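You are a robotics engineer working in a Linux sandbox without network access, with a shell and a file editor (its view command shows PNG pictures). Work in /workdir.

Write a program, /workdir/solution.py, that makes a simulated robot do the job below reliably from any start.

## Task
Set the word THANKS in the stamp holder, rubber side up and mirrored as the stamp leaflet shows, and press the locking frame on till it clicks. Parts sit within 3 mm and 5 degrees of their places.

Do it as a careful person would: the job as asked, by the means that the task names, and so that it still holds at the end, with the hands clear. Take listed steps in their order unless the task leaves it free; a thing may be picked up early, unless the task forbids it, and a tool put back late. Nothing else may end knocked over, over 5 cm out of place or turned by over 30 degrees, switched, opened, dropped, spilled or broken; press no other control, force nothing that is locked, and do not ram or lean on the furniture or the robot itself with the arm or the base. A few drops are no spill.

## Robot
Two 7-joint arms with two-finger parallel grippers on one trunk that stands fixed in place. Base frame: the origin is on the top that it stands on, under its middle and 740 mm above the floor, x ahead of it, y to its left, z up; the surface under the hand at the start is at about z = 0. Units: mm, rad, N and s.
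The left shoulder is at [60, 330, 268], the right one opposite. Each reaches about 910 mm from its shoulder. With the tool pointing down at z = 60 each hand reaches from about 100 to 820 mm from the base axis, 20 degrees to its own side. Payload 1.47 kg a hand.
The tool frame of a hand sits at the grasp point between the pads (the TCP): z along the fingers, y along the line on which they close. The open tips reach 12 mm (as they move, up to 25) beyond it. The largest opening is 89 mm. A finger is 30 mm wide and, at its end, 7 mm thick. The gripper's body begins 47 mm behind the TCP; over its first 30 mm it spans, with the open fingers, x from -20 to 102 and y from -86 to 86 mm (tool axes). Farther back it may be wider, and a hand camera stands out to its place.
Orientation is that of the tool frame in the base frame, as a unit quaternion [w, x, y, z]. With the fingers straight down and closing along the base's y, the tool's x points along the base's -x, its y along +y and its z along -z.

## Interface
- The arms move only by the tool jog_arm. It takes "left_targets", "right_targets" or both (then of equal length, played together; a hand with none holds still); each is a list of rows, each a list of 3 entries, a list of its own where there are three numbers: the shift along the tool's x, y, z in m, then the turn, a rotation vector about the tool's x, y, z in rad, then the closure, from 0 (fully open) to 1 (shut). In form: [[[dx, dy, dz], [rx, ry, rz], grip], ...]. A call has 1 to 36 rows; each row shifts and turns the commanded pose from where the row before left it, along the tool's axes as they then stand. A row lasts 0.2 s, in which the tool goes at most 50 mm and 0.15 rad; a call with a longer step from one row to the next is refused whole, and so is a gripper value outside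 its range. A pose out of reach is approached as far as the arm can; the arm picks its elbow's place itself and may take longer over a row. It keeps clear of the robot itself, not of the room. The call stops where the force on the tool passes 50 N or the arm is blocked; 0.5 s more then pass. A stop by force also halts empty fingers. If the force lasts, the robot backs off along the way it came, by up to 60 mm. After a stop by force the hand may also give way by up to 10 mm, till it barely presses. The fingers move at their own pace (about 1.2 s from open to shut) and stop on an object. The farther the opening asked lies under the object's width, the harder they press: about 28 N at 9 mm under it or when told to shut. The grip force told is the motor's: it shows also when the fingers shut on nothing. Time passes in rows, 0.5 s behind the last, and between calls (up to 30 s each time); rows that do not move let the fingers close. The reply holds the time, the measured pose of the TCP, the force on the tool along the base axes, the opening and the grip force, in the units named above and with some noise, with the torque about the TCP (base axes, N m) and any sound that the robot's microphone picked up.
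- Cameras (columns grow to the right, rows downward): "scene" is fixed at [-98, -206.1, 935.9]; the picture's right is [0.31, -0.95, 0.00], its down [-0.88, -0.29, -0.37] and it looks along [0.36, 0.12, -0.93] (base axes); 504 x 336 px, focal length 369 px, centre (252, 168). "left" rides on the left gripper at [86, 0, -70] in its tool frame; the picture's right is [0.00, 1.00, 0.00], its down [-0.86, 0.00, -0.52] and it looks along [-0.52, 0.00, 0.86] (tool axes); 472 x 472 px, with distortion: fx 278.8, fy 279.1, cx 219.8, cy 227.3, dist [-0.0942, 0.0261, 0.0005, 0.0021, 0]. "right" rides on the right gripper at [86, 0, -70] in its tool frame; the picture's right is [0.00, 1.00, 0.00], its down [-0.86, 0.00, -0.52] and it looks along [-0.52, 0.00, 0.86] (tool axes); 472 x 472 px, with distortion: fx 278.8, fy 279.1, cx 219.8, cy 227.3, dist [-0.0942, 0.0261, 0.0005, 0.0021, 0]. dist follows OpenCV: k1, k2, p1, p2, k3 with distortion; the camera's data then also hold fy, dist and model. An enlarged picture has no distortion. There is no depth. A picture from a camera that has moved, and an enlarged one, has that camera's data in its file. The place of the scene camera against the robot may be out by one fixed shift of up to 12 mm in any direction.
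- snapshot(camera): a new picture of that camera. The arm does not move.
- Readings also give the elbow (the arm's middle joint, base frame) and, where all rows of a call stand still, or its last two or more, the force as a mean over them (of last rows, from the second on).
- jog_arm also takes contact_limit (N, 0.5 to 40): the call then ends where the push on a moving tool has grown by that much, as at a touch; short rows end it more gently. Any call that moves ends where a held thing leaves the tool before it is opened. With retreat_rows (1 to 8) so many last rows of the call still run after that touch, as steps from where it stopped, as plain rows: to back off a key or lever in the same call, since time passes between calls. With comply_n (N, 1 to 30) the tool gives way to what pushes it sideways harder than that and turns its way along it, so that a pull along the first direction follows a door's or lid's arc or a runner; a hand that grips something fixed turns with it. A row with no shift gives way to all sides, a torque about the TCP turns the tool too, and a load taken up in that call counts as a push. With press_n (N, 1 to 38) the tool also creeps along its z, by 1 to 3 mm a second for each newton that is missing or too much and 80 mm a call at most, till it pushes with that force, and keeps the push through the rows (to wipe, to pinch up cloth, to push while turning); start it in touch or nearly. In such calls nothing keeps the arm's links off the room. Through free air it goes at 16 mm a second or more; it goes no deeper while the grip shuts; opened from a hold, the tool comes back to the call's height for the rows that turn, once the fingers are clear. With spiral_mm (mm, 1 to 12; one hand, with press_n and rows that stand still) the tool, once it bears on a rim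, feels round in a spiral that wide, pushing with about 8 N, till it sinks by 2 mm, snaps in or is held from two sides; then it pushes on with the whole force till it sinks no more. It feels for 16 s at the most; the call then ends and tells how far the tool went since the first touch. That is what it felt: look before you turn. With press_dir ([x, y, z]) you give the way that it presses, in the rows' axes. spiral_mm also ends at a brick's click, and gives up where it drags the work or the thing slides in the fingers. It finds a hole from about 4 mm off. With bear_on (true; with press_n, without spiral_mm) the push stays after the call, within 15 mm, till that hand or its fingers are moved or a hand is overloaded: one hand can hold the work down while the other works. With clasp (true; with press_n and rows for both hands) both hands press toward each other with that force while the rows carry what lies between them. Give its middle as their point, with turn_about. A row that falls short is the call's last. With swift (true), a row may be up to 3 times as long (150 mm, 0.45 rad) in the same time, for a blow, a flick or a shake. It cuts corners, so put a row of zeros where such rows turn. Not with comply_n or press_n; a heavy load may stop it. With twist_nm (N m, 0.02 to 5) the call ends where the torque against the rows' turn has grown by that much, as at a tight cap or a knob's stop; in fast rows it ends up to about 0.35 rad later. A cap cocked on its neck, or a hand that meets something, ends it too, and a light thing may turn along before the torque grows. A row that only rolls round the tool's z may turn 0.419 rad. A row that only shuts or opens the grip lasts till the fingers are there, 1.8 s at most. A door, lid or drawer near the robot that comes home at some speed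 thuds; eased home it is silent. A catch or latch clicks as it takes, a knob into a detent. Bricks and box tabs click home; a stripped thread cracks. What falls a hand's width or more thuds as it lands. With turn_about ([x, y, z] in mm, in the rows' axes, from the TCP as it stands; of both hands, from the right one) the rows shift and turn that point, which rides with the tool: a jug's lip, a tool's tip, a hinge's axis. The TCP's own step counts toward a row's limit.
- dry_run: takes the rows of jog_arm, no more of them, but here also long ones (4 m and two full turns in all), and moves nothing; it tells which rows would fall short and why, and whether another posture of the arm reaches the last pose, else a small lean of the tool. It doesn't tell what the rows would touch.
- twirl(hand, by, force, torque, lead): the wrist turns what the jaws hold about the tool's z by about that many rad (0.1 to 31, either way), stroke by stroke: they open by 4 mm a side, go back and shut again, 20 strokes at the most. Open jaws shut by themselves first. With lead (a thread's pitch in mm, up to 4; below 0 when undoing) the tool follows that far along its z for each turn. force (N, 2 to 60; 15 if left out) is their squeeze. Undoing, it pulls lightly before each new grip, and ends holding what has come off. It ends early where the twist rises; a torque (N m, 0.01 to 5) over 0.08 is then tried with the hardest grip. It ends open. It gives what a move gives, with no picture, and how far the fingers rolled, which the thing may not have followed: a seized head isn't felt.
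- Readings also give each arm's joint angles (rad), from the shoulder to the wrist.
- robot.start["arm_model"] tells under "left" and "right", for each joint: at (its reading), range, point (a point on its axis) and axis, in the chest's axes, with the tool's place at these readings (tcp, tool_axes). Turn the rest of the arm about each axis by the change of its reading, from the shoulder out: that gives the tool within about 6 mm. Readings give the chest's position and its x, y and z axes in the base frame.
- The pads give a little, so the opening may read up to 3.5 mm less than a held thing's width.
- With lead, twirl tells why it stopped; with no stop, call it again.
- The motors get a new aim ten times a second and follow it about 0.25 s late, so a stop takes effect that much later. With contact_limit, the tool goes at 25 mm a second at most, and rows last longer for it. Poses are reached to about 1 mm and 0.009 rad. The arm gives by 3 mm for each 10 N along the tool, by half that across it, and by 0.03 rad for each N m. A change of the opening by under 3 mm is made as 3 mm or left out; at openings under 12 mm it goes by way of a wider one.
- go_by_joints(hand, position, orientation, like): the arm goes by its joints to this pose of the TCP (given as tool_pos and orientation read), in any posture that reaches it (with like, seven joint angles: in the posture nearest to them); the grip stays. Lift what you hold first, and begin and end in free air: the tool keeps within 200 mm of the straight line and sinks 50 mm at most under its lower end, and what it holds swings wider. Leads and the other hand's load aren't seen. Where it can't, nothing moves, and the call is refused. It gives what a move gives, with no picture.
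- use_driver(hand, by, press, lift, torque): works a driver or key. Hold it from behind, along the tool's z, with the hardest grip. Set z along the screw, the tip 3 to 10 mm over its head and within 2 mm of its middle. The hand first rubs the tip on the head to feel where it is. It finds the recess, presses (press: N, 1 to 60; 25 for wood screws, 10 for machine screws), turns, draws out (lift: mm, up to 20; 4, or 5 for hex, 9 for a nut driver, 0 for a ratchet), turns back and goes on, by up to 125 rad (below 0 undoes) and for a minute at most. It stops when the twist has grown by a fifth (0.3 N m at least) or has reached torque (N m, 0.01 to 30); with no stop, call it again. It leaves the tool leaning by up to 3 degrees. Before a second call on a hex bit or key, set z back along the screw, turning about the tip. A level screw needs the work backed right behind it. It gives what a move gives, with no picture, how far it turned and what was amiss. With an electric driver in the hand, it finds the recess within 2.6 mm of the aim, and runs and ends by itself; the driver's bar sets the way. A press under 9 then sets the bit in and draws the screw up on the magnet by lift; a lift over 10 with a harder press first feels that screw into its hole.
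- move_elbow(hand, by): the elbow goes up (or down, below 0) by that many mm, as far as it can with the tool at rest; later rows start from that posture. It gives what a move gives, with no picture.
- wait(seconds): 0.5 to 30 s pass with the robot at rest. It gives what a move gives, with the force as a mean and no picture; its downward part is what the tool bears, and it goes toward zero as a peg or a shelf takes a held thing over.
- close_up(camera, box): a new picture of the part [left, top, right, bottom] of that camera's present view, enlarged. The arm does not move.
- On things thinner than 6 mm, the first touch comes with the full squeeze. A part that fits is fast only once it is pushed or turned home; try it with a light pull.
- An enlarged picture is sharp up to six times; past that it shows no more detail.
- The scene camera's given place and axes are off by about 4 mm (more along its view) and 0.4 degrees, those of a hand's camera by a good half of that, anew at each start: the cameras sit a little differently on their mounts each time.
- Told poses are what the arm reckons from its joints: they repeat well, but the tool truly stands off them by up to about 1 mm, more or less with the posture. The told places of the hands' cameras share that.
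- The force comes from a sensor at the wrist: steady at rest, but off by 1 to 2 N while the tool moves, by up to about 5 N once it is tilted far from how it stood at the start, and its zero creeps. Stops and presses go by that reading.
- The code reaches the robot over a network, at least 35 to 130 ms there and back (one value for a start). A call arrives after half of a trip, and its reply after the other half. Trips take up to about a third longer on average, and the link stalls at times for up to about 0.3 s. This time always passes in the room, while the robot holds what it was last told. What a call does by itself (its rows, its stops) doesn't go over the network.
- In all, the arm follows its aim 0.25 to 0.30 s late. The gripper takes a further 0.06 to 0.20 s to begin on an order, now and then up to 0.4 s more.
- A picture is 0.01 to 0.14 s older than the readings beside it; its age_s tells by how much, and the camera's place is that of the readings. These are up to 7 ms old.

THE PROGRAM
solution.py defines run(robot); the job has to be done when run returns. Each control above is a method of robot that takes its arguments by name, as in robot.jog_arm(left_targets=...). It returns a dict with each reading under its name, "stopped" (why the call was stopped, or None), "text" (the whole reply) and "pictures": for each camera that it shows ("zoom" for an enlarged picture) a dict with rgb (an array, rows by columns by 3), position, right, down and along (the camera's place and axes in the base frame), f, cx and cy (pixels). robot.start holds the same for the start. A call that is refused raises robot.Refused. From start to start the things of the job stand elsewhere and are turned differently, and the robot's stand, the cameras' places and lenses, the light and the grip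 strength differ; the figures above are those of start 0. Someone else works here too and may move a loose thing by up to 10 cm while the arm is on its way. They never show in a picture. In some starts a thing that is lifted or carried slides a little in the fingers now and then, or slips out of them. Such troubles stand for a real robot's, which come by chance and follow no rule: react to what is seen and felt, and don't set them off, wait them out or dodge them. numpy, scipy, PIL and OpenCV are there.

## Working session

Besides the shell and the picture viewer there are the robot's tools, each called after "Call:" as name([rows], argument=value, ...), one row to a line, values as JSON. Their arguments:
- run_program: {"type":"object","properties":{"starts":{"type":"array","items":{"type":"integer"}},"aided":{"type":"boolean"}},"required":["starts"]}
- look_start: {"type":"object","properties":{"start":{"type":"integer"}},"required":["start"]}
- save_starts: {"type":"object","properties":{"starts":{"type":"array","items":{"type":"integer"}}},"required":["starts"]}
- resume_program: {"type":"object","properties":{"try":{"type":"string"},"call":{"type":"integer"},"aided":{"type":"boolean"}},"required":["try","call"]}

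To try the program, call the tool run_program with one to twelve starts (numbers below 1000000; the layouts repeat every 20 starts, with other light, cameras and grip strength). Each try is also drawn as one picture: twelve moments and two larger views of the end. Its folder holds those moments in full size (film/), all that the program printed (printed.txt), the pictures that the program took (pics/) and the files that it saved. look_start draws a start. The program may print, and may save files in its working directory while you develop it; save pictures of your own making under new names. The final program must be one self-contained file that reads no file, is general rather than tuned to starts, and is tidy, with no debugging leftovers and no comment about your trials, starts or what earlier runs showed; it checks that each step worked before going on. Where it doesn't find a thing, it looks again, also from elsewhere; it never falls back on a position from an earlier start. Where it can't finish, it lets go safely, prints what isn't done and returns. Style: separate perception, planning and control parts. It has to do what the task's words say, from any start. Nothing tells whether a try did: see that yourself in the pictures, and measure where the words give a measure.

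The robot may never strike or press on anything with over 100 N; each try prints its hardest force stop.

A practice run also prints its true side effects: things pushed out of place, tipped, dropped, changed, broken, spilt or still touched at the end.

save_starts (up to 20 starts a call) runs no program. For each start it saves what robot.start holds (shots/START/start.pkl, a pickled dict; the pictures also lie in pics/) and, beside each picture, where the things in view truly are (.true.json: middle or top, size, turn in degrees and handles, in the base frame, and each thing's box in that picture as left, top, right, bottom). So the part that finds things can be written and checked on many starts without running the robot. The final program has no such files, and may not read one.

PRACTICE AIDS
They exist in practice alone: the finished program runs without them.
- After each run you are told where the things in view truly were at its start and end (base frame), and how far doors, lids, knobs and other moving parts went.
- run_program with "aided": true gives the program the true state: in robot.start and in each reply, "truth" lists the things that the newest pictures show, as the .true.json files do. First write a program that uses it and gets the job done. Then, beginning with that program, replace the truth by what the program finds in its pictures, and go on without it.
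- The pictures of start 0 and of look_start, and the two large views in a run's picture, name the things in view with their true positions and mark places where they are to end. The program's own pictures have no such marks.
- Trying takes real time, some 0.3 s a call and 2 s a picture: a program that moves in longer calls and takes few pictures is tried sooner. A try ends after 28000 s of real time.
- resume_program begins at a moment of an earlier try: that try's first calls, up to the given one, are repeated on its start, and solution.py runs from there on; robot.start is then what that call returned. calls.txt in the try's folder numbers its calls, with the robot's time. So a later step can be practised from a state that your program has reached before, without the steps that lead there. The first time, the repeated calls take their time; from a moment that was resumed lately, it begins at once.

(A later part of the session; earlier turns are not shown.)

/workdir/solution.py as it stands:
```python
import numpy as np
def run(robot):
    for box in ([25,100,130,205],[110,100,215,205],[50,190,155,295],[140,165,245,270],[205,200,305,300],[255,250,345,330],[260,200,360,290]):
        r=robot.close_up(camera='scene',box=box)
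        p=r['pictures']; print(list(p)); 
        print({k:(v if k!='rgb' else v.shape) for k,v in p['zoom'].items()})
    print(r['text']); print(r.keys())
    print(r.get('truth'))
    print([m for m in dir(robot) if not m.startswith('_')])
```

View /workdir/dev/a.png

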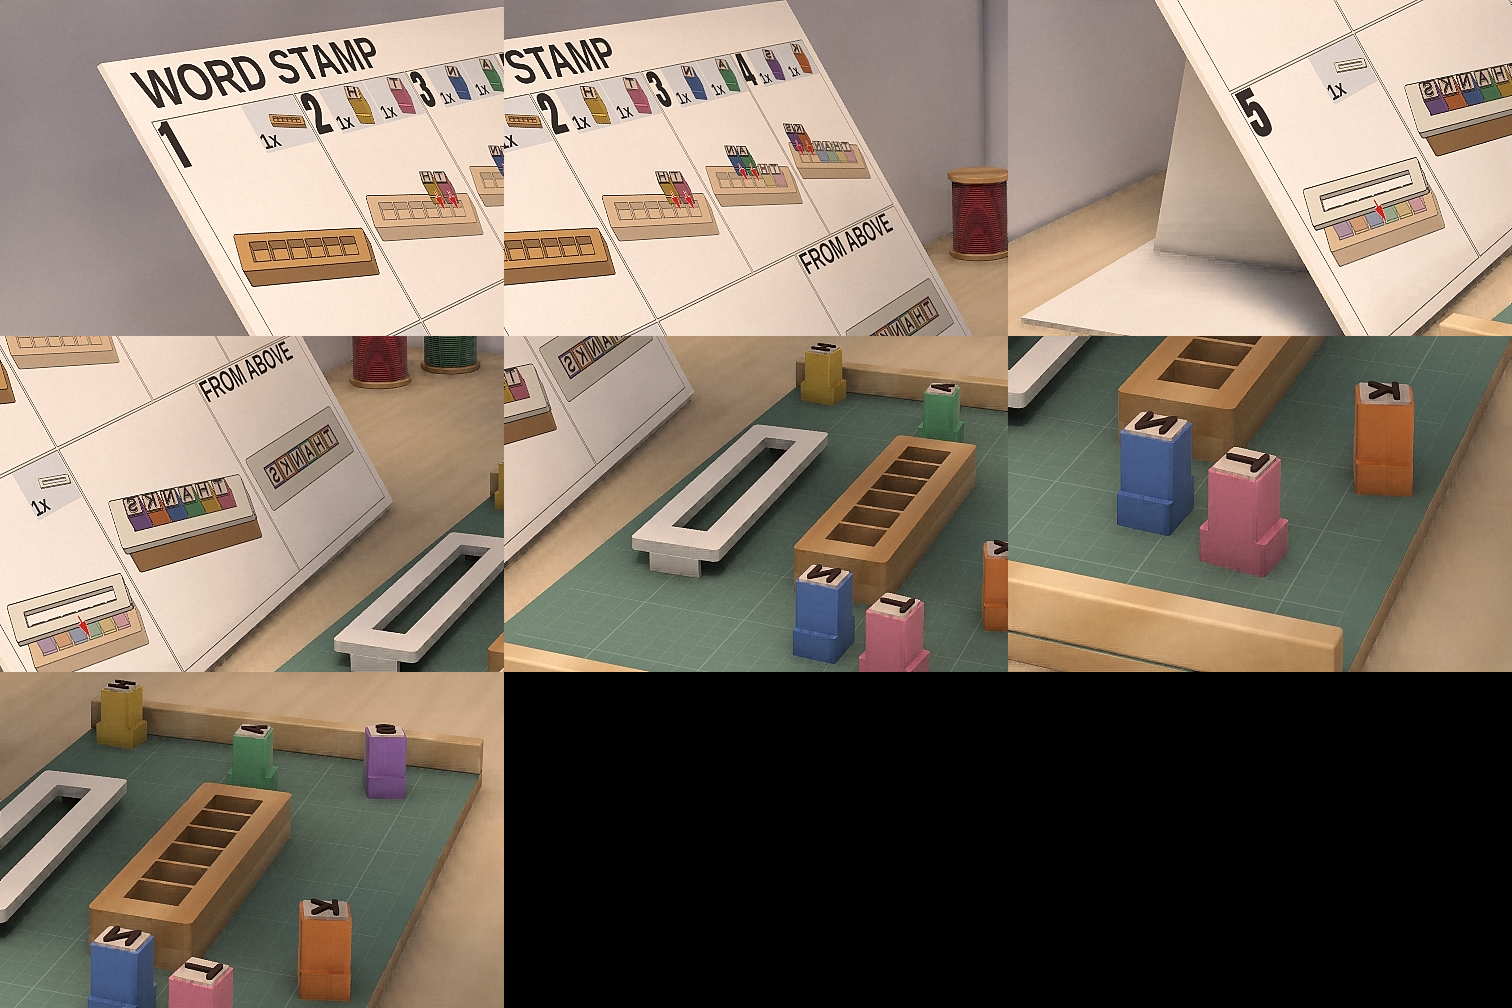

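View /workdir/runs/002_start19/film.png

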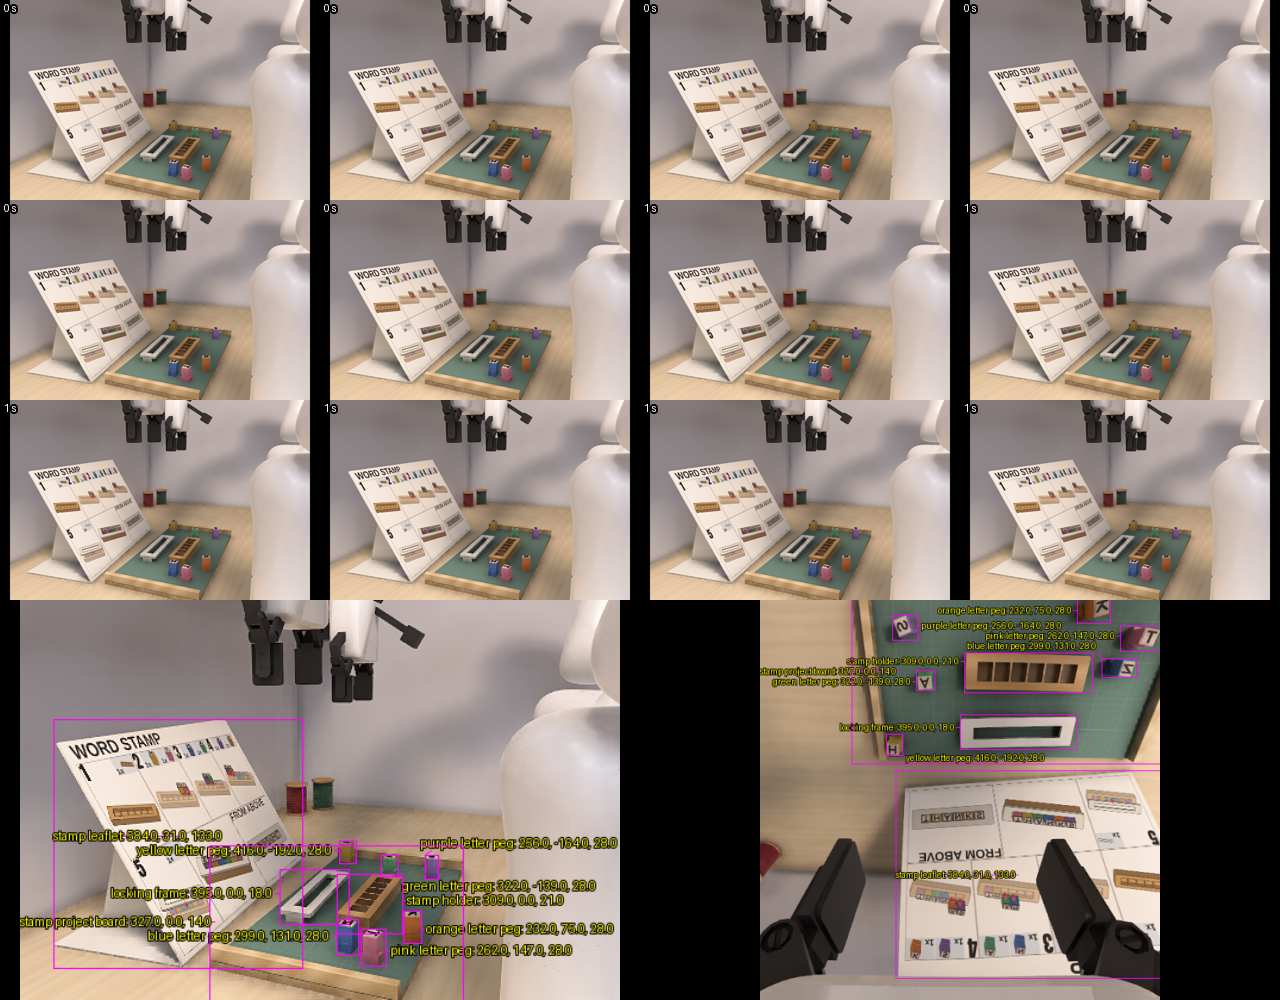

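Call:
look_start(start=7)

```text
clock: 0.0
left_tool_pos: [382.0, 261.3, 307.4]
left_orientation: [0.0, -0.001, 1.0, 0.0]
left_ft_force: [0.0, 0.0, 0.0]
left_torque: [0.0, 0.0, 0.0]
left_opening: 88.8
left_gripper_force: 0.0
left_joint angles: [1.201, -0.74, -0.707, 2.264, -0.456, 1.494, -2.464]
left_elbow: [31.0, 498.9, 510.9]
right_tool_pos: [370.3, -127.1, 332.7]
right_orientation: [0.0, 0.0, 1.0, 0.0]
right_ft_force: [0.0, 0.0, 0.0]
right_torque: [0.0, 0.0, 0.0]
right_opening: 88.8
right_gripper_force: 0.1
right_joint angles: [1.077, -0.405, -0.401, 2.103, -0.157, 1.417, -2.414]
right_elbow: [43.9, -402.0, 555.9]
chest position: [0.0, 0.0, 268.0]
chest axes: [[1.0, 0.0004, 0.0], [-0.0004, 1.0, 0.0], [0.0, 0.0, 1.0]]
pictures: runs/003_start7/pics/000_scene.png, runs/003_start7/pics/000_right.png, runs/003_start7/pics/000_left.png
```

View /workdir/runs/003_start7/pics/000_scene.png

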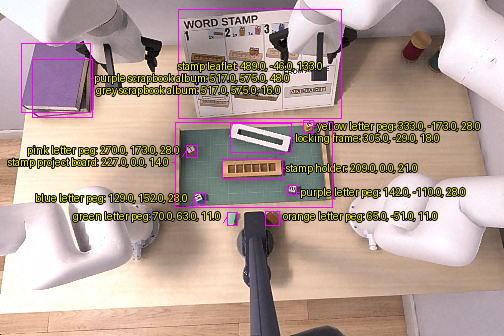

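```bash
cd /workdir; python3 -c "
import json
for i in (7,11,14,2,9):
    for t in json.load(open(f'shots/{i}/pics/000_scene.true.json'))['things']:
        if t['tilt']: print(i,t)
"
python3 -c "
import cv2,numpy as np
ims=[cv2.imread(f'shots/{i}/pics/000_{c}.png') for i,c in [(2,'left'),(8,'right'),(13,'left'),(1,'right'),(12,'right'),(17,'right')]]
cv2.imwrite('dev/a.png',np.vstack([np.hstack(ims[r*3:r*3+3]) for r in range(2)]))
"
```

```text
7 {'name': 'green letter peg', 'centre': [70.0, 63.0, 11.0], 'size': [20.0, 24.0, 36.0], 'yaw': -105.0, 'tilt': 98, 'foot_top_z': [-3.0, 25.0], 'box': [227, 212, 237, 225]}
7 {'name': 'orange letter peg', 'centre': [65.0, -51.0, 11.0], 'size': [20.0, 24.0, 36.0], 'yaw': 132.0, 'tilt': 98, 'foot_top_z': [-3.0, 25.0], 'box': [265, 211, 279, 225]}
11 {'name': 'green letter peg', 'centre': [73.0, 144.0, 11.0], 'size': [20.0, 24.0, 36.0], 'yaw': -37.0, 'tilt': 98, 'foot_top_z': [-3.0, 25.0], 'box': [188, 234, 205, 253]}
11 {'name': 'orange letter peg', 'centre': [60.0, 102.0, 11.0], 'size': [20.0, 24.0, 36.0], 'yaw': 117.0, 'tilt': 98, 'foot_top_z': [-3.0, 25.0], 'box': [208, 243, 223, 262]}
14 {'name': 'pink letter peg', 'centre': [88.0, 233.0, 10.0], 'size': [20.0, 24.0, 36.0], 'yaw': -166.0, 'tilt': 90, 'foot_top_z': [0.0, 20.0], 'box': [181, 194, 191, 205]}
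14 {'name': 'purple letter peg', 'centre': [78.0, -50.0, 11.0], 'size': [20.0, 24.0, 36.0], 'yaw': -67.0, 'tilt': 98, 'foot_top_z': [-3.0, 25.0], 'box': [257, 191, 266, 202]}
2 {'name': 'green letter peg', 'centre': [174.0, -141.0, 11.0], 'size': [20.0, 24.0, 36.0], 'yaw': -112.0, 'tilt': 98, 'foot_top_z': [-3.0, 25.0], 'box': [285, 172, 293, 186]}
2 {'name': 'orange letter peg', 'centre': [177.0, -7.0, 10.0], 'size': [20.0, 24.0, 36.0], 'yaw': -78.0, 'tilt': 90, 'foot_top_z': [0.0, 20.0], 'box': [236, 189, 246, 204]}
9 {'name': 'blue letter peg', 'centre': [58.0, -98.0, 10.0], 'size': [20.0, 24.0, 36.0], 'yaw': 30.0, 'tilt': 90, 'foot_top_z': [0.0, 20.0], 'box': [254, 227, 273, 245]}
```

View /workdir/dev/a.png

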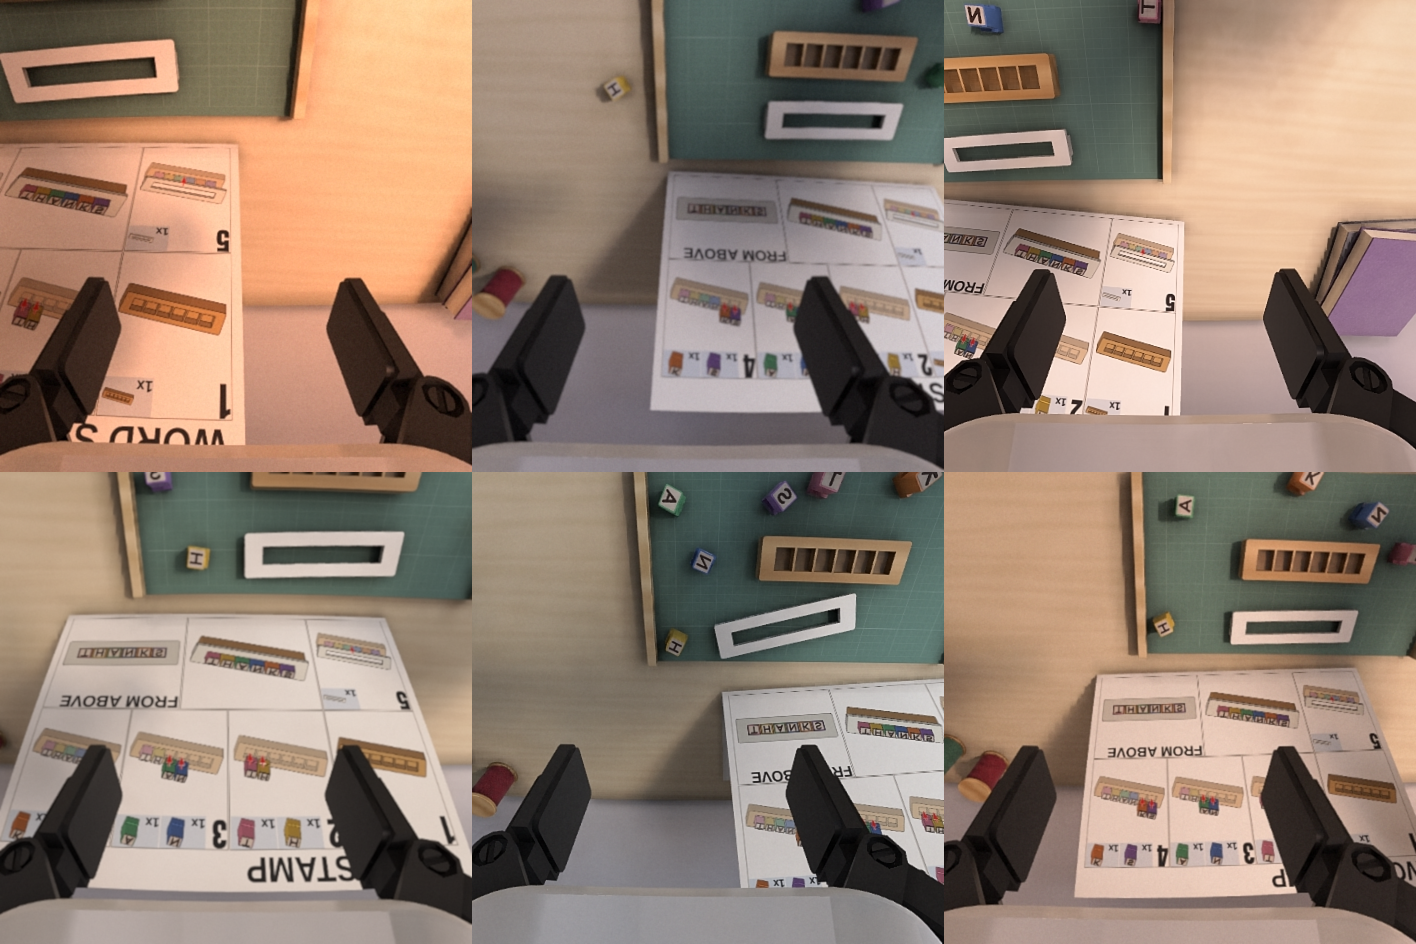

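```bash
cd /workdir; cat > dev/base0.py <<'E'
import numpy as np, pickle, time
from scipy.spatial.transform import Rotation as Rot
def rv(v): return Rot.from_rotvec(v).as_matrix()
def rz(a): return rv([0,0,a])
DOWN=np.diag([-1.,1,-1])
def q2R(q): return Rot.from_quat([q[1],q[2],q[3],q[0]]).as_matrix()
def R2q(R):
    q=Rot.from_matrix(R).as_quat(); return [float(q[3]),float(q[0]),float(q[1]),float(q[2])]
def rows_to(p,R,p1,R1,grip,step=45,turn=0.14,n=None):
    w=Rot.from_matrix(R.T@R1).as_rotvec(); d=np.array(p1,float)-p
    n=n or max(1,int(np.ceil(max(np.linalg.norm(d)/step,np.linalg.norm(w)/turn))))
    out=[]
    for i in range(n):
        Ri=R@rv(w*i/n)
        out.append([(Ri.T@d/n/1000).tolist(),(w/n).tolist(),grip])
    return out
class Bot:
    def __init__(s,robot):
        s.r=robot; s.last=dict(robot.start); s.g={'left':0.,'right':0.}; s.log=[]
    def pose(s,h): return np.array(s.last[h+'_tool_pos'],float), q2R(s.last[h+'_orientation'])
    def upd(s,r):
        s.last.update(r); return r
    def jog(s,h,rows,**k): return s.upd(s.r.jog_arm(**{h+'_targets':rows},**k))
    def go(s,h,p1,R1,grip=None,step=45,turn=0.14,**k):
        if grip is not None: s.g[h]=grip
        p,R=s.pose(h)
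        rows=rows_to(p,R,p1,R1,s.g[h],step,turn)
        while rows:
            r=s.jog(h,rows[:36],**k); rows=rows[36:]
            if r['stopped']: break
        p,R=s.pose(h)
        print('go',h,np.round(p1,1),'err',np.round(p-p1,2),np.round(Rot.from_matrix(R@R1.T).as_rotvec(),4),'stop',r['stopped'],'F',r[h+'_ft_force'],'op',r[h+'_opening'],'q',r[h+'_joint angles'],list(r.get('pictures',{})))
        return r
    def grip(s,h,g):
        s.g[h]=g
        r=s.jog(h,[[[0,0,0],[0,0,0],g]])
        print('grip',g,r[h+'_opening'],r[h+'_gripper_force'],r[h+'_ft_force']); return r
    def zoom(s,h,pt,half,cam=None):
        c=cam or s.last['pictures'][h]
        d=np.array(pt,float)-c['position']; z=d@c['along']
        u=c['cx']+c['f']*(d@c['right'])/z; v=c['cy']+c['f']*(d@c['down'])/z
        hp=half*c['f']/z
        box=[int(max(0,u-hp)),int(max(0,v-hp)),int(min(472,u+hp)),int(min(472,v+hp))]
        r=s.r.close_up(camera=h,box=box); print('zoom',box,r['text'],r['pictures']['zoom']['rgb'].shape)
        return r['pictures']['zoom']
def thing(r,name): return [t for t in r['truth'] if name in t['name']][0]
E
cat dev/base0.py > solution.py; cat >> solution.py <<'E'
def run(robot):
    b=Bot(robot)
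    T={t['name']:t for t in robot.start['truth']}
    h='right'
    b.go('left',[350,330,330],DOWN)
    # camera straight down
    Rc=DOWN@rv([0,0.545,0])
    cam=robot.start['pictures']['right']; p,R=b.pose(h)
    cp=R.T@(cam['position']-p); al=R.T@cam['along']; print(cp,al)
    def look(pt,dist,R):
        r=b.go(h,np.array(pt,float)-R@(cp+al*dist),R)
        print(r['text'])
        return robot.snapshot(camera=h)['pictures'][h]
    c=look([309,0,32],220,Rc)
    b.zoom(h,[309,0,32],90,c); b.zoom(h,[309,-45,32],42,c); b.zoom(h,[309,45,32],42,c)
    b.zoom(h,[395,0,26],95,c)
    for n in ('yellow','green','purple','orange','blue','pink'):
        t=T[n+' letter peg']
        c=look(np.array(t['centre'])+[0,0,18],180,Rc)
        b.zoom(h,np.array(t['centre'])+[0,0,18],25,c)
    p,R=b.pose(h)
    for tgt in ([65,-51,40],[100,-51,40],[70,63,40],[300,250,40]):
        r=robot.dry_run(right_targets=rows_to(p,R,tgt,DOWN@rz(np.pi/2),0.,n=10)); print(tgt,r)
E
```

```text
(no output)
```

Call:
run_program(starts=[19], aided=true)

```text
start 19: the program ran to its end; ended at 14 s after 29 calls; force stops 0; side effects: none; picture: runs/004_start19/film.png
truly, at the start (base frame, mm): pink letter peg middle [262.0, 147.0, 28.0], turned 83.0 degrees; yellow letter peg middle [416.0, -192.0, 28.0], turned -97.0 degrees; green letter peg middle [322.0, -139.0, 28.0], turned -87.0 degrees; blue letter peg middle [299.0, 131.0, 28.0], turned -3.0 degrees; orange letter peg middle [232.0, 75.0, 28.0], turned -164.0 degrees; purple letter peg middle [256.0, -164.0, 28.0], turned -161.0 degrees; locking frame middle [395.0, 0.0, 18.0], turned -88.0 degrees; stamp holder middle [309.0, 0.0, 21.0], turned -90.0 degrees; stamp project board middle [327.0, 0.0,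 14.0], turned -90.0 degrees; stamp leaflet middle [584.0, 31.0, 133.0], turned -85.0 degrees
truly, at the end (base frame, mm): pink letter peg middle [262.0, 147.0, 28.0], turned 83.0 degrees; yellow letter peg middle [416.0, -192.0, 28.0], turned -97.0 degrees; green letter peg middle [322.0, -139.0, 28.0], turned -87.0 degrees; blue letter peg middle [299.0, 131.0, 28.0], turned -3.0 degrees; orange letter peg middle [232.0, 75.0, 28.0], turned -164.0 degrees; purple letter peg middle [256.0, -164.0, 28.0], turned -161.0 degrees; locking frame middle [395.0, 0.0, 18.0], turned -88.0 degrees; stamp holder middle [309.0, 0.0, 21.0], turned -90.0 degrees; stamp project board middle [327.0, 0.0, 14.0], turned -90.0 degrees; stamp leaflet middle [584.0, 31.0, 133.0], turned -85.0 degrees
size': [20.0, 24.0, 36.0], 'yaw': -3.0, 'tilt': 0, 'foot_top_z': [10.0, 46.0]}, {'name': 'orange letter peg', 'centre': [232.0, 75.0, 28.0], 'size': [20.0, 24.0, 36.0], 'yaw': -164.0, 'tilt': 0, 'foot_top_z': [10.0, 46.0]}, {'name': 'purple letter peg', 'centre': [256.0, -164.0, 28.0], 'size': [20.0, 24.0, 36.0], 'yaw': -161.0, 'tilt': 0, 'foot_top_z': [10.0, 46.0]}, {'name': 'locking frame', 'centre': [395.0, 0.0, 18.0], 'size': [176.0, 46.0, 16.0], 'yaw': -88.0, 'tilt': 0, 'foot_top_z': [10.0, 26.0]}, {'name': 'stamp holder', 'centre': [309.0, 0.0, 21.0], 'size': [168.0, 46.0, 22.0], 'yaw': -90.0, 'tilt': 0, 'foot_top_z': [10.0, 32.0]}, {'name': 'stamp project board', 'centre': [327.0, 0.0, 14.0], 'size': [440.0, 230.0, 28.0], 'yaw': -90.0, 'tilt': 0, 'foot_top_z': [0.0, 28.0]}, {'name': 'stamp leaflet', 'centre': [584.0, 31.0, 133.0], 'size': [420.0, 193.0, 265.0], 'yaw': -85.0, 'tilt': 0, 'foot_top_z': [0.0, 265.0]}], 'pictures': {}}
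[300, 250, 40] {'stopped': None, 'text': 'every row is in reach', 'every row is in reach': '', 'truth': [{'name': 'pink letter peg', 'centre': [262.0, 147.0, 28.0], 'size': [20.0, 24.0, 36.0], 'yaw': 83.0, 'tilt': 0, 'foot_top_z': [10.0, 46.0]}, {'name': 'yellow letter peg', 'centre': [416.0, -192.0, 28.0], 'size': [20.0, 24.0, 36.0], 'yaw': -97.0, 'tilt': 0, 'foot_top_z': [10.0, 46.0]}, {'name': 'green letter peg', 'centre': [322.0, -139.0, 28.0], 'size': [20.0, 24.0, 36.0], 'yaw': -87.0, 'tilt': 0, 'foot_top_z': [10.0, 46.0]}, {'name': 'blue letter peg', 'centre': [299.0, 131.0, 28.0], 'size': [20.0, 24.0, 36.0], 'yaw': -3.0, 'tilt': 0, 'foot_top_z': [10.0, 46.0]}, {'name': 'orange letter peg', 'centre': [232.0, 75.0, 28.0], 'size': [20.0, 24.0, 36.0], 'yaw': -164.0, 'tilt': 0, 'foot_top_z': [10.0, 46.0]}, {'name': 'purple letter peg', 'centre': [256.0, -164.0, 28.0], 'size': [20.0, 24.0, 36.0], 'yaw': -161.0, 'tilt': 0, 'foot_top_z': [10.0, 46.0]}, {'name': 'locking frame', 'centre': [395.0, 0.0, 18.0], 'size': [176.0, 46.0, 16.0], 'yaw': -88.0, 'tilt': 0, 'foot_top_z': [10.0, 26.0]}, {'name': 'stamp holder', 'centre': [309.0, 0.0, 21.0], 'size': [168.0, 46.0, 22.0], 'yaw': -90.0, 'tilt': 0, 'foot_top_z': [10.0, 32.0]}, {'name': 'stamp project board', 'centre': [327.0, 0.0, 14.0], 'size': [440.0, 230.0, 28.0], 'yaw': -90.0, 'tilt': 0, 'foot_top_z': [0.0, 28.0]}, {'name': 'stamp leaflet', 'centre': [584.0, 31.0, 133.0], 'size': [420.0, 193.0, 265.0], 'yaw': -85.0, 'tilt': 0, 'foot_top_z': [0.0, 265.0]}], 'pictures': {}}
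```

```bash
cd /workdir; R=runs/004_start19; cut -c1-330 $R/printed.txt | awk 'NR<26 || /^go|^\[/'; ls $R/pics | grep png | tr '\n' ' '; python3 -c "
import cv2,glob,numpy as np
fs=sorted(glob.glob('$R/pics/*zoom*.png'))
ims=[cv2.resize(cv2.imread(f),(472,472)) for f in fs]
cv2.imwrite('dev/a.png',np.vstack([np.hstack(ims[r*2:r*2+2]) for r in range(2)]))
cv2.imwrite('dev/b.png',np.vstack([np.hstack(ims[4+r*3:4+r*3+3]) for r in range(2)]))
"
```

```text
go left [350 330 330] err [-0.7  0.8 -0.2] [-0.004  0.     0.   ] stop None F [-0.2, -0.1, 0.0] op 89.0 q [0.777, -0.787, -0.511, 2.3, -0.351, 1.559, -2.74] []
[ 85.   -0.3 -70.4] [-5.183e-01 -8.000e-04  8.552e-01]
go right [345.2   0.5 147.7] err [ 0.58 -0.18 -0.43] [-0.0008 -0.0002  0.0044] stop None F [0.6, -0.7, 0.1] op 89.0 q [0.862, 0.316, -0.199, 1.887, 0.387, 1.41, -2.641] []
clock: 3.0
left_tool_pos: [349.5, 330.3, 329.7]
left_orientation: [0.0, 0.0, 1.0, 0.0]
left_ft_force: [-0.2, -0.1, 0.1]
left_torque: [0.02, -0.03, 0.0]
left_opening: 89.0
left_gripper_force: 0.0
left_joint angles: [0.777, -0.784, -0.51, 2.3, -0.353, 1.559, -2.737]
left_elbow: [-46.9, 469.9, 507.9]
right_tool_pos: [345.8, 0.3, 147.3]
right_orientation: [-0.269, -0.002, 0.963, -0.001]
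right_ft_force: [0.6, -0.7, 0.1]
right_torque: [0.07, 0.03, -0.09]
right_opening: 89.0
right_gripper_force: 0.0
right_joint angles: [0.862, 0.316, -0.199, 1.887, 0.387, 1.41, -2.641]
right_elbow: [159.0, -231.1, 531.2]
right joints allow a turn about the tool's z of: [6.109, -0.349]
chest position: [0.1, 0.2, 268.1]
chest axes: [[1.0, 0.0, 0.0], [0.0, 1.0, 0.0], [0.0, 0.0, 1.0]]
zoom [105, 113, 334, 342] 2.00 times; it has an f, cx and cy of its own (472, 472, 3)
zoom [109, 174, 216, 280] 4.31 times; it has an f, cx and cy of its own (472, 472, 3)
go right [ 452.2 -191.6  121.7] err [-1.31 -0.94  0.07] [ 0.0049 -0.0002  0.0028] stop None F [1.1, 0.1, -0.3] op 89.0 q [0.595, 0.393, -0.377, 1.866, 0.251, 1.457, -3.039] []
go right [ 358.2 -138.6  121.7] err [-0.21  0.86  0.37] [-0.0046 -0.0046 -0.0091] stop None F [0.5, 0.3, 0.0] op 89.0 q [0.717, 0.166, -0.293, 2.164, 0.265, 1.332, -2.847] []
go right [ 292.2 -163.6  121.7] err [0.19 0.16 0.17] [ 0.0019  0.0036 -0.0005] stop None F [0.6, -0.1, 0.6] op 89.0 q [0.723, -0.051, -0.278, 2.424, 0.225, 1.276, -2.815] []
go right [268.2  75.4 121.7] err [-1.21 -0.14 -1.43] [-0.0008  0.0017  0.0044] stop None F [0.4, -0.4, -0.4] op 89.0 q [0.977, 0.342, -0.086, 1.937, 0.464, 1.265, -2.487] []
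go right [335.2 131.4 121.7] err [ 0.89 -0.14  0.07] [-0.0008  0.0017  0.0044] stop None F [0.5, 0.1, -0.4] op 89.0 q [0.944, 0.621, -0.112, 1.501, 0.464, 1.433, -2.466] []
go right [298.2 147.4 121.7] err [ 0.99 -0.54  0.47] [ 0.0003 -0.0002 -0.0063] stop None F [0.5, -0.1, -0.1] op 89.0 q [0.99, 0.574, -0.082, 1.58, 0.48, 1.372, -2.41] []
[65, -51, 40] {'stopped': None, 'text': "right hand would fall short: row 9, 10 (row 9: the arm would meet the robot's body; short by 24.0 mm and 0.122 rad; no clear posture reaches the last pose from here; it does with the tool turned by [0.0, 0.524, 0.0] rad about the base axes)", 'right hand would fall short': "row 9, 10 (row
[100, -51, 40] {'stopped': None, 'text': 'every row is in reach', 'every row is in reach': '', 'truth': [{'name': 'pink letter peg', 'centre': [262.0, 147.0, 28.0], 'size': [20.0, 24.0, 36.0], 'yaw': 83.0, 'tilt': 0, 'foot_top_z': [10.0, 46.0]}, {'name': 'yellow letter peg', 'centre': [416.0, -192.0, 28.0], 'size': [20.0, 24.0, 
[70, 63, 40] {'stopped': None, 'text': "right hand would fall short: row 10 (row 10: the arm would meet the robot's body; short by 6.0 mm and 0.035 rad; no clear posture reaches the last pose from here; it does with the tool turned by [0.0, 0.524, 0.0] rad about the base axes)", 'right hand would fall short': "row 10 (row 10: th
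[300, 250, 40] {'stopped': None, 'text': 'every row is in reach', 'every row is in reach': '', 'truth': [{'name': 'pink letter peg', 'centre': [262.0, 147.0, 28.0], 'size': [20.0, 24.0, 36.0], 'yaw': 83.0, 'tilt': 0, 'foot_top_z': [10.0, 46.0]}, {'name': 'yellow letter peg', 'centre': [416.0, -192.0, 28.0], 'size': [20.0, 24.0, 
000_left.png 000_right.png 000_scene.png 003_right.png 004_zoom.png 005_zoom.png 006_zoom.png 007_zoom.png 010_right.png 011_zoom.png 013_right.png 014_zoom.png 016_right.png 017_zoom.png 019_right.png 020_zoom.png 023_right.png 024_zoom.png 026_right.png 027_zoom.png 
```

View /workdir/dev/a.png

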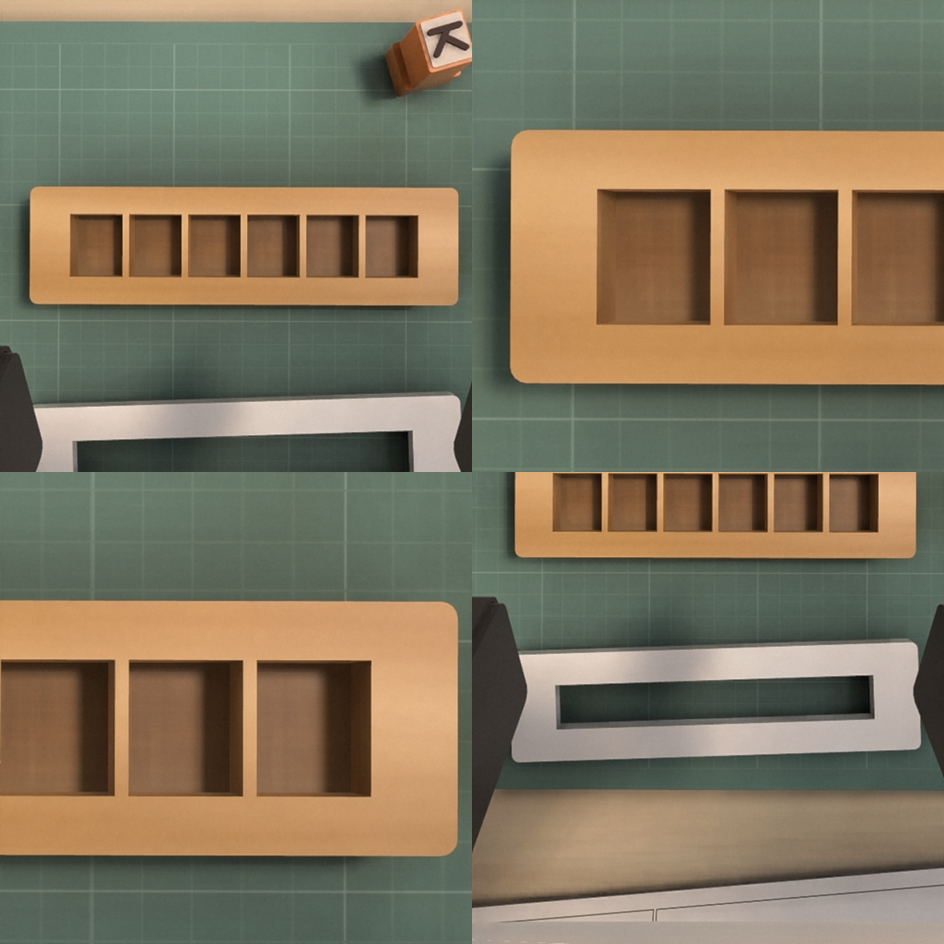

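View /workdir/dev/b.png

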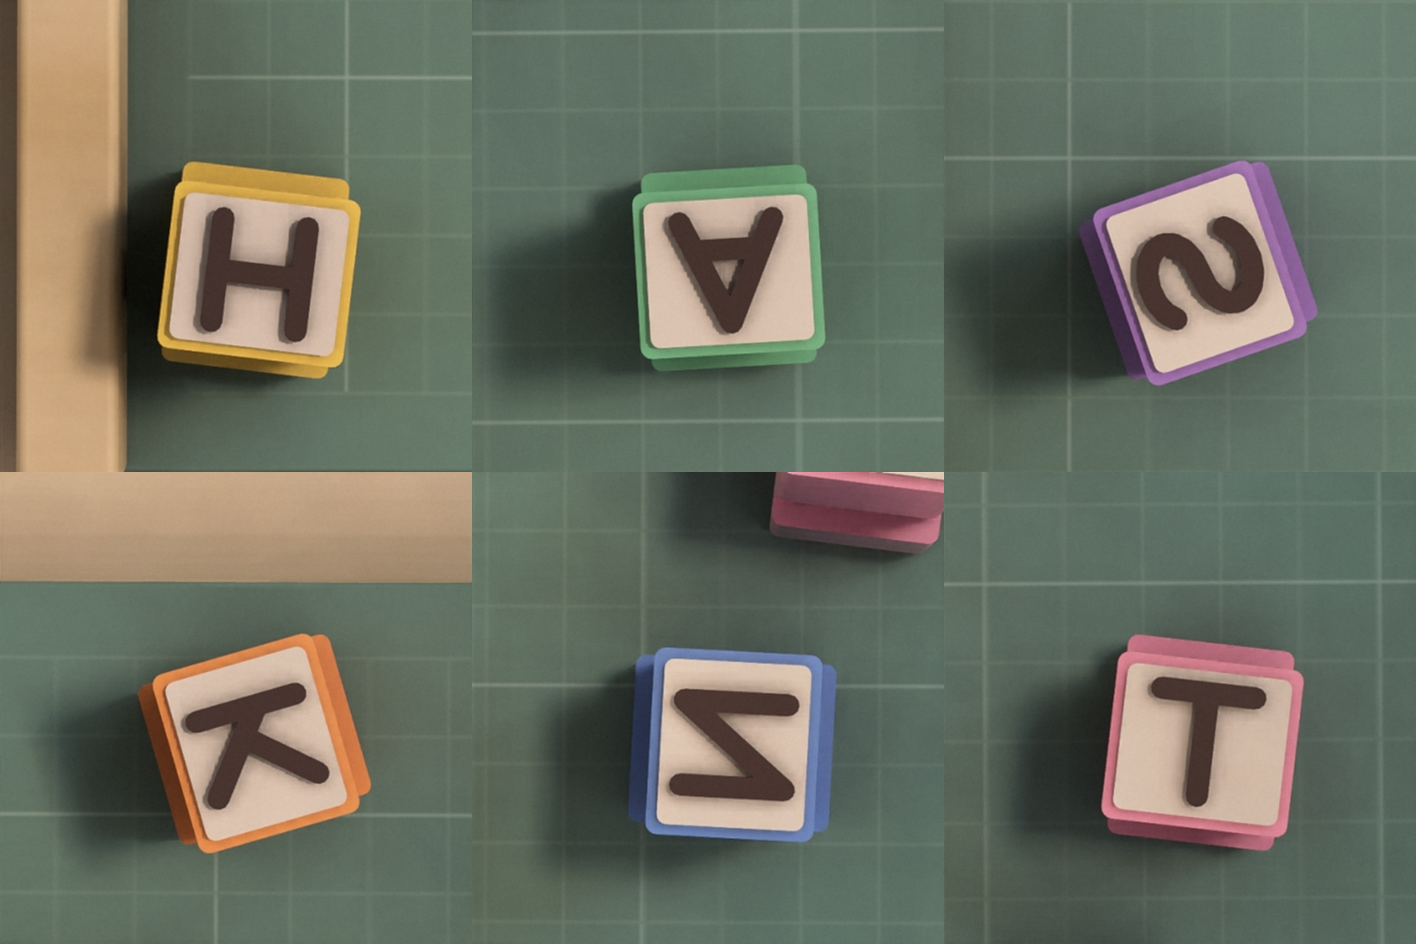

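```bash
cd /workdir; python3 - <<'E'
s=open('dev/base0.py').read()
s=s.replace("def rv(v)","""_f=open('log.txt','w')
def print(*a):
    _f.write(' '.join(str(x) for x in a)+'\\n'); _f.flush()
def rv(v)""",1)
s+='''
def camrel(robot,h):
    cam=robot.start['pictures'][h]; p=np.array(robot.start[h+'_tool_pos']); R=q2R(robot.start[h+'_orientation'])
    return R.T@(cam['position']-p), R.T@np.stack([cam['right'],cam['down'],cam['along']],1)
def aim(robot,h,pt,dist,along,right):
    cp,C=camrel(robot,h)
    a=np.array(along,float); a/=np.linalg.norm(a); r=np.array(right,float); r-=a*(r@a); r/=np.linalg.norm(r)
    W=np.stack([r,np.cross(a,r),a],1); R=Rot.from_matrix(W@C.T).as_matrix()
    return np.array(pt,float)-a*dist-R@cp,R
def tr(r,name):
    t=thing(r,name); return t['centre'],t['yaw'],t['tilt']
'''
open('dev/base0.py','w').write(s)
E
cat dev/base0.py > solution.py; cat >> solution.py <<'E'
def run(robot):
    b=Bot(robot)
    T={t['name']:t for t in robot.start['truth']}
    h='right'
    b.go('left',[350,330,330],DOWN)
    t=T['green letter peg']; c=np.array(t['centre']); R=DOWN@rz(-np.radians(t['yaw']))
    print(R)
    b.go(h,[c[0],c[1],120],R,0.55)
    b.go(h,[c[0],c[1],54],R)
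    b.go(h,[c[0],c[1],54],R)
    cam=robot.snapshot(camera=h)['pictures'][h]; b.zoom(h,c,35,cam)
    b.grip(h,1.0)
    b.go(h,[c[0],c[1],120],R)
    R=DOWN@rz(np.pi/2)
    b.go(h,[300,-60,230],R)
    P=np.array([300,-60,230-26.])
    cam=robot.snapshot(camera=h)['pictures'][h]; b.zoom(h,P,30,cam)
    for al in ([0,-1,-0.0],[0.5,-1,0.25]):
        p1,R1=aim(robot,'left',P,170,al,[-1,0,0]); print(p1,R1)
        p1,R1=aim(robot,'left',P,170,al,[1,0,0]); print(p1,R1)
        r=robot.dry_run(left_targets=rows_to(*b.pose('left'),p1,R1,0.,n=10)); print(r['text'])
        b.go('left',p1,R1)
        cam=robot.snapshot(camera='left')['pictures']['left']; b.zoom('left',P,25,cam)
    b.go('left',[300,330,330],R1)
    b.go(h,[c[0],c[1],120],R);b.go(h,[c[0],c[1],54.5],R); b.grip(h,0.55);b.go(h,[c[0],c[1],120],R)
    t=T['locking frame']; c=np.array(t['centre']); R=DOWN@rz(-np.radians(t['yaw']))
    b.go(h,[c[0],c[1],120],R,0.25)
    b.go(h,[c[0],c[1],38],R)
    b.grip(h,1.0)
    b.go(h,[c[0],c[1],120],R)
    R=DOWN@rz(np.pi/2)
    b.go(h,[300,-120,230],R)
    cam=robot.snapshot(camera=h)['pictures'][h]
    P=np.array([300,-120+84,230-20.])
    for al in ([0,-1,-0.0],[1,-0.8,0.3]):
        p1,R1=aim(robot,'left',P,170,al,[1,0,0]); print(p1,R1)
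        r=robot.dry_run(left_targets=rows_to(*b.pose('left'),p1,R1,0.,n=10)); print(r['text'])
        b.go('left',p1,R1)
        cam=robot.snapshot(camera='left')['pictures']['left']; b.zoom('left',P,32,cam)
E
cat > dev/mont.py <<'E'
import sys,cv2,glob,numpy as np
# usage: mont.py out cols size files...
out,cols,size=sys.argv[1],int(sys.argv[2]),int(sys.argv[3])
ims=[]
for f in sys.argv[4:]:
    im=cv2.imread(f); s=size/max(im.shape[:2]); im=cv2.resize(im,None,fx=s,fy=s,interpolation=cv2.INTER_AREA if s<1 else cv2.INTER_CUBIC)
    t=np.zeros((size,size,3),np.uint8); t[:im.shape[0],:im.shape[1]]=im[:size,:size]
    cv2.putText(t,f.split('/')[-1][:-4],(3,12),0,0.42,(255,255,255),1); ims.append(t)
ims+=[ims[0]*0]*(-len(ims)%cols)
cv2.imwrite(out,np.vstack([np.hstack(ims[i:i+cols]) for i in range(0,len(ims),cols)]))
E
```

```text
(no output)
```

Call:
run_program(starts=[19], aided=true)

```text
start 19: the program ran to its end; ended at 37 s after 38 calls; force stops 0; side effects: ws frame is still touched; picture: runs/005_start19/film.png
truly, at the start (base frame, mm): pink letter peg middle [262.0, 147.0, 28.0], turned 83.0 degrees; yellow letter peg middle [416.0, -192.0, 28.0], turned -97.0 degrees; green letter peg middle [322.0, -139.0, 28.0], turned -87.0 degrees; blue letter peg middle [299.0, 131.0, 28.0], turned -3.0 degrees; orange letter peg middle [232.0, 75.0, 28.0], turned -164.0 degrees; purple letter peg middle [256.0, -164.0, 28.0], turned -161.0 degrees; locking frame middle [395.0, 0.0, 18.0], turned -88.0 degrees; stamp holder middle [309.0, 0.0, 21.0], turned -90.0 degrees; stamp project board middle [327.0, 0.0, 14.0], turned -90.0 degrees; stamp leaflet middle [584.0, 31.0, 133.0], turned -85.0 degrees
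truly, at the end (base frame, mm): pink letter peg middle [262.0, 147.0, 28.0], turned 83.0 degrees; yellow letter peg middle [416.0, -192.0, 28.0], turned -97.0 degrees; green letter peg middle [321.0, -139.0, 28.0], turned -90.0 degrees; blue letter peg middle [299.0, 131.0, 28.0], turned -3.0 degrees; orange letter peg middle [232.0, 75.0, 28.0], turned -164.0 degrees; purple letter peg middle [256.0, -164.0, 28.0], turned -161.0 degrees; locking frame middle [300.0, -120.0, 210.0], turned -89.0 degrees; stamp holder middle [309.0, 0.0, 21.0], turned -90.0 degrees; stamp project board middle [327.0, 0.0, 14.0], turned -90.0 degrees; stamp leaflet middle [584.0, 31.0, 133.0], turned -85.0 degrees
```

```bash
cd /workdir; R=runs/005_start19; ls $R; cut -c1-250 $R/log.txt; python3 dev/mont.py dev/a.png 3 472 $R/pics/*zoom.png;  python3 dev/mont.py dev/b.png 4 350 $(ls $R/pics/*[tf].png | tail -n +3)
```

```text
calls.txt
film
film.png
log.txt
pics
printed.txt
solution.py
go left [350 330 330] err [-0.7  1.  -0.7] [-0.004  0.     0.   ] stop None F [-0.4, 0.0, -0.1] op 89.0 q [0.775, -0.787, -0.511, 2.3, -0.351, 1.559, -2.74] []
[[-0.05233596  0.99862953  0.        ]
 [ 0.99862953  0.05233596  0.        ]
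 [ 0.          0.         -1.        ]]
go right [ 322. -139.  120.] err [ 0.3 -0.4  0.1] [-0.0001  0.0028 -0.    ] stop None F [0.2, 0.4, 0.0] op 40.3 q [0.618, -0.323, 0.012, 2.705, 0.007, 0.759, -0.998] []
go right [ 322. -139.   54.] err [-0.2  0.  -0.1] [-0.0028 -0.0029 -0.    ] stop None F [0.4, -0.4, -0.1] op 40.3 q [0.613, -0.119, 0.021, 2.765, -0.005, 0.496, -0.986] []
go right [ 322. -139.   54.] err [ 0.5  0.1 -0.5] [ 0.0057  0.0001 -0.0015] stop None F [0.5, 0.2, -0.6] op 40.3 q [0.614, -0.119, 0.014, 2.766, 0.012, 0.49, -1.005] []
zoom [140, 202, 294, 356] 2.99 times; it has an f, cx and cy of its own (472, 472, 3)
grip 1.0 17.9 27.5 [0.6, 0.0, -0.1]
go right [ 322. -139.  120.] err [0.1 0.1 0.3] [-0.0028 -0.0029 -0.    ] stop None F [0.6, -0.6, 0.1] op 17.9 q [0.611, -0.325, 0.023, 2.709, 0.003, 0.757, -0.993] []
go right [300 -60 230] err [-0.2  0.5  0.7] [-0.0071  0.0042 -0.0028] stop None F [0.7, -0.1, -0.5] op 17.9 q [0.681, -0.365, 0.15, 2.391, 0.058, 1.119, -0.775] []
zoom [152, 212, 284, 343] 3.50 times; it has an f, cx and cy of its own (472, 472, 3)
[300.98084913   5.80660759 167.24738222] [[-7.19208104e-04 -9.99999703e-01  2.77161547e-04]
 [ 5.17873708e-01 -6.09558897e-04 -8.55456867e-01]
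 [ 8.55456782e-01 -4.71716833e-04  5.17873992e-01]]
[299.01915087   5.80660759 240.75261778] [[ 7.19208104e-04  9.99999703e-01 -2.77161547e-04]
 [ 5.17873708e-01 -6.09558897e-04 -8.55456867e-01]
 [-8.55456782e-01  4.71716833e-04 -5.17873992e-01]]
left hand would fall short: row 10 (row 10: joint 2, 7 at its end (1 is at the shoulder); short by 21.0 mm and 0.122 rad; another posture of the arm reaches the last pose)
go left [299.    5.8 240.8] err [ 2.78 18.39  6.25] [0.051  0.0505 0.0894] stop None F [0.0, 0.3, 0.4] op 89.0 q [1.927, -2.019, -1.321, 2.791, -1.524, 1.101, -3.061] []
zoom [171, 188, 244, 261] 6.44 times; it has an f, cx and cy of its own (472, 472, 3)
[272.16214655 -11.05780651 153.88072034] [[-0.22666571 -0.89946911  0.37360136]
 [ 0.65921146 -0.42405125 -0.62098373]
 [ 0.7169818   0.10552658  0.68905822]]
[270.39713716   5.93923909 225.39892151] [[-0.22537152  0.90000118  0.37310261]
 [ 0.244863    0.42298711 -0.87242421]
 [-0.94300042 -0.10526054 -0.31570624]]
every row is in reach
go left [270.4   5.9 225.4] err [0.3  0.06 0.  ] [ 0.0023 -0.     -0.0002] stop None F [-0.1, 0.3, 0.7] op 89.0 q [1.731, -1.871, -1.775, 3.03, -2.463, 0.745, -2.365] []
zoom [179, 187, 260, 269] 5.74 times; it has an f, cx and cy of its own (472, 472, 3)
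go left [300 330 330] err [-1.   0.4 -0.6] [ 0.0026 -0.0006  0.0037] stop None F [0.0, 0.5, 0.5] op 89.0 q [0.646, -0.628, -1.36, 2.449, -2.494, -1.22, -1.972] []
go right [ 322. -139.  120.] err [ 1.1  0.5 -0.6] [ 0.0042 -0.0014 -0.    ] stop None F [0.3, -0.4, -0.3] op 17.9 q [0.599, -0.321, 0.031, 2.709, 0.019, 0.75, -0.958] []
go right [ 322.  -139.    54.5] err [ 0.2 -0.2  1.4] [ 0.0042 -0.0014 -0.    ] stop None F [0.7, -0.3, 0.5] op 17.9 q [0.593, -0.127, 0.037, 2.768, 0.016, 0.499, -0.955] []
grip 0.55 40.0 0.1 [0.2, 0.0, 0.3]
go right [ 322. -139.  120.] err [-0.3  0.4 -1. ] [-0.0057 -0.0028 -0.    ] stop None F [0.3, -0.2, -0.3] op 40.0 q [0.593, -0.321, 0.042, 2.709, 0.012, 0.754, -0.946] []
go right [395.   0. 120.] err [-0.5  0.4 -0.2] [-0.0029  0.0056 -0.001 ] stop None F [0.2, 0.3, 0.1] op 66.9 q [0.649, 0.152, 0.133, 2.19, -0.026, 0.808, -0.806] []
go right [395.   0.  38.] err [0.1 0.  0.6] [ 0.0043 -0.0013 -0.001 ] stop None F [0.1, 0.0, -0.1] op 66.9 q [0.651, 0.321, 0.126, 2.244, -0.07, 0.576, -0.778] []
grip 1.0 46.1 27.4 [0.3, 0.0, 0.1]
go right [395.   0. 120.] err [ 0.8 -0.1  0.3] [ 0.0043 -0.0013 -0.001 ] stop None F [0.5, 0.2, -0.6] op 46.1 q [0.628, 0.148, 0.15, 2.196, -0.03, 0.798, -0.808] []
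go right [ 300 -120  230] err [0.  0.1 0.5] [-0.0042 -0.0014  0.0085] stop None F [0.8, -0.1, -0.3] op 46.1 q [0.665, -0.522, 0.049, 2.519, 0.023, 1.147, -0.881] []
[299.01915087  29.80660759 246.75261778] [[ 7.19208104e-04  9.99999703e-01 -2.77161547e-04]
 [ 5.17873708e-01 -6.09558897e-04 -8.55456867e-01]
 [-8.55456782e-01  4.71716833e-04 -5.17873992e-01]]
every row is in reach
go left [299.   29.8 246.8] err [ 0.38 -0.11  0.85] [-0.0008  0.0031  0.0024] stop None F [0.2, 0.4, 0.7] op 89.0 q [1.573, -0.225, -1.326, 2.573, -1.885, -0.822, -2.346] []
zoom [167, 174, 272, 279] 4.47 times; it has an f, cx and cy of its own (472, 472, 3)
[249.33101433  16.23193066 229.664839  ] [[-0.3932649   0.65005182  0.65021177]
 [ 0.01512673  0.71167256 -0.70234845]
 [-0.91930077 -0.26637342 -0.289709  ]]
every row is in reach
go left [249.3  16.2 229.7] err [ 0.57  1.07 -0.16] [-0.0005 -0.0024 -0.005 ] stop None F [0.0, 0.4, 0.8] op 89.0 q [1.81, -1.26, -1.03, 3.157, -2.468, 0.946, -1.105] []
zoom [166, 174, 271, 279] 4.47 times; it has an f, cx and cy of its own (472, 472, 3)
```

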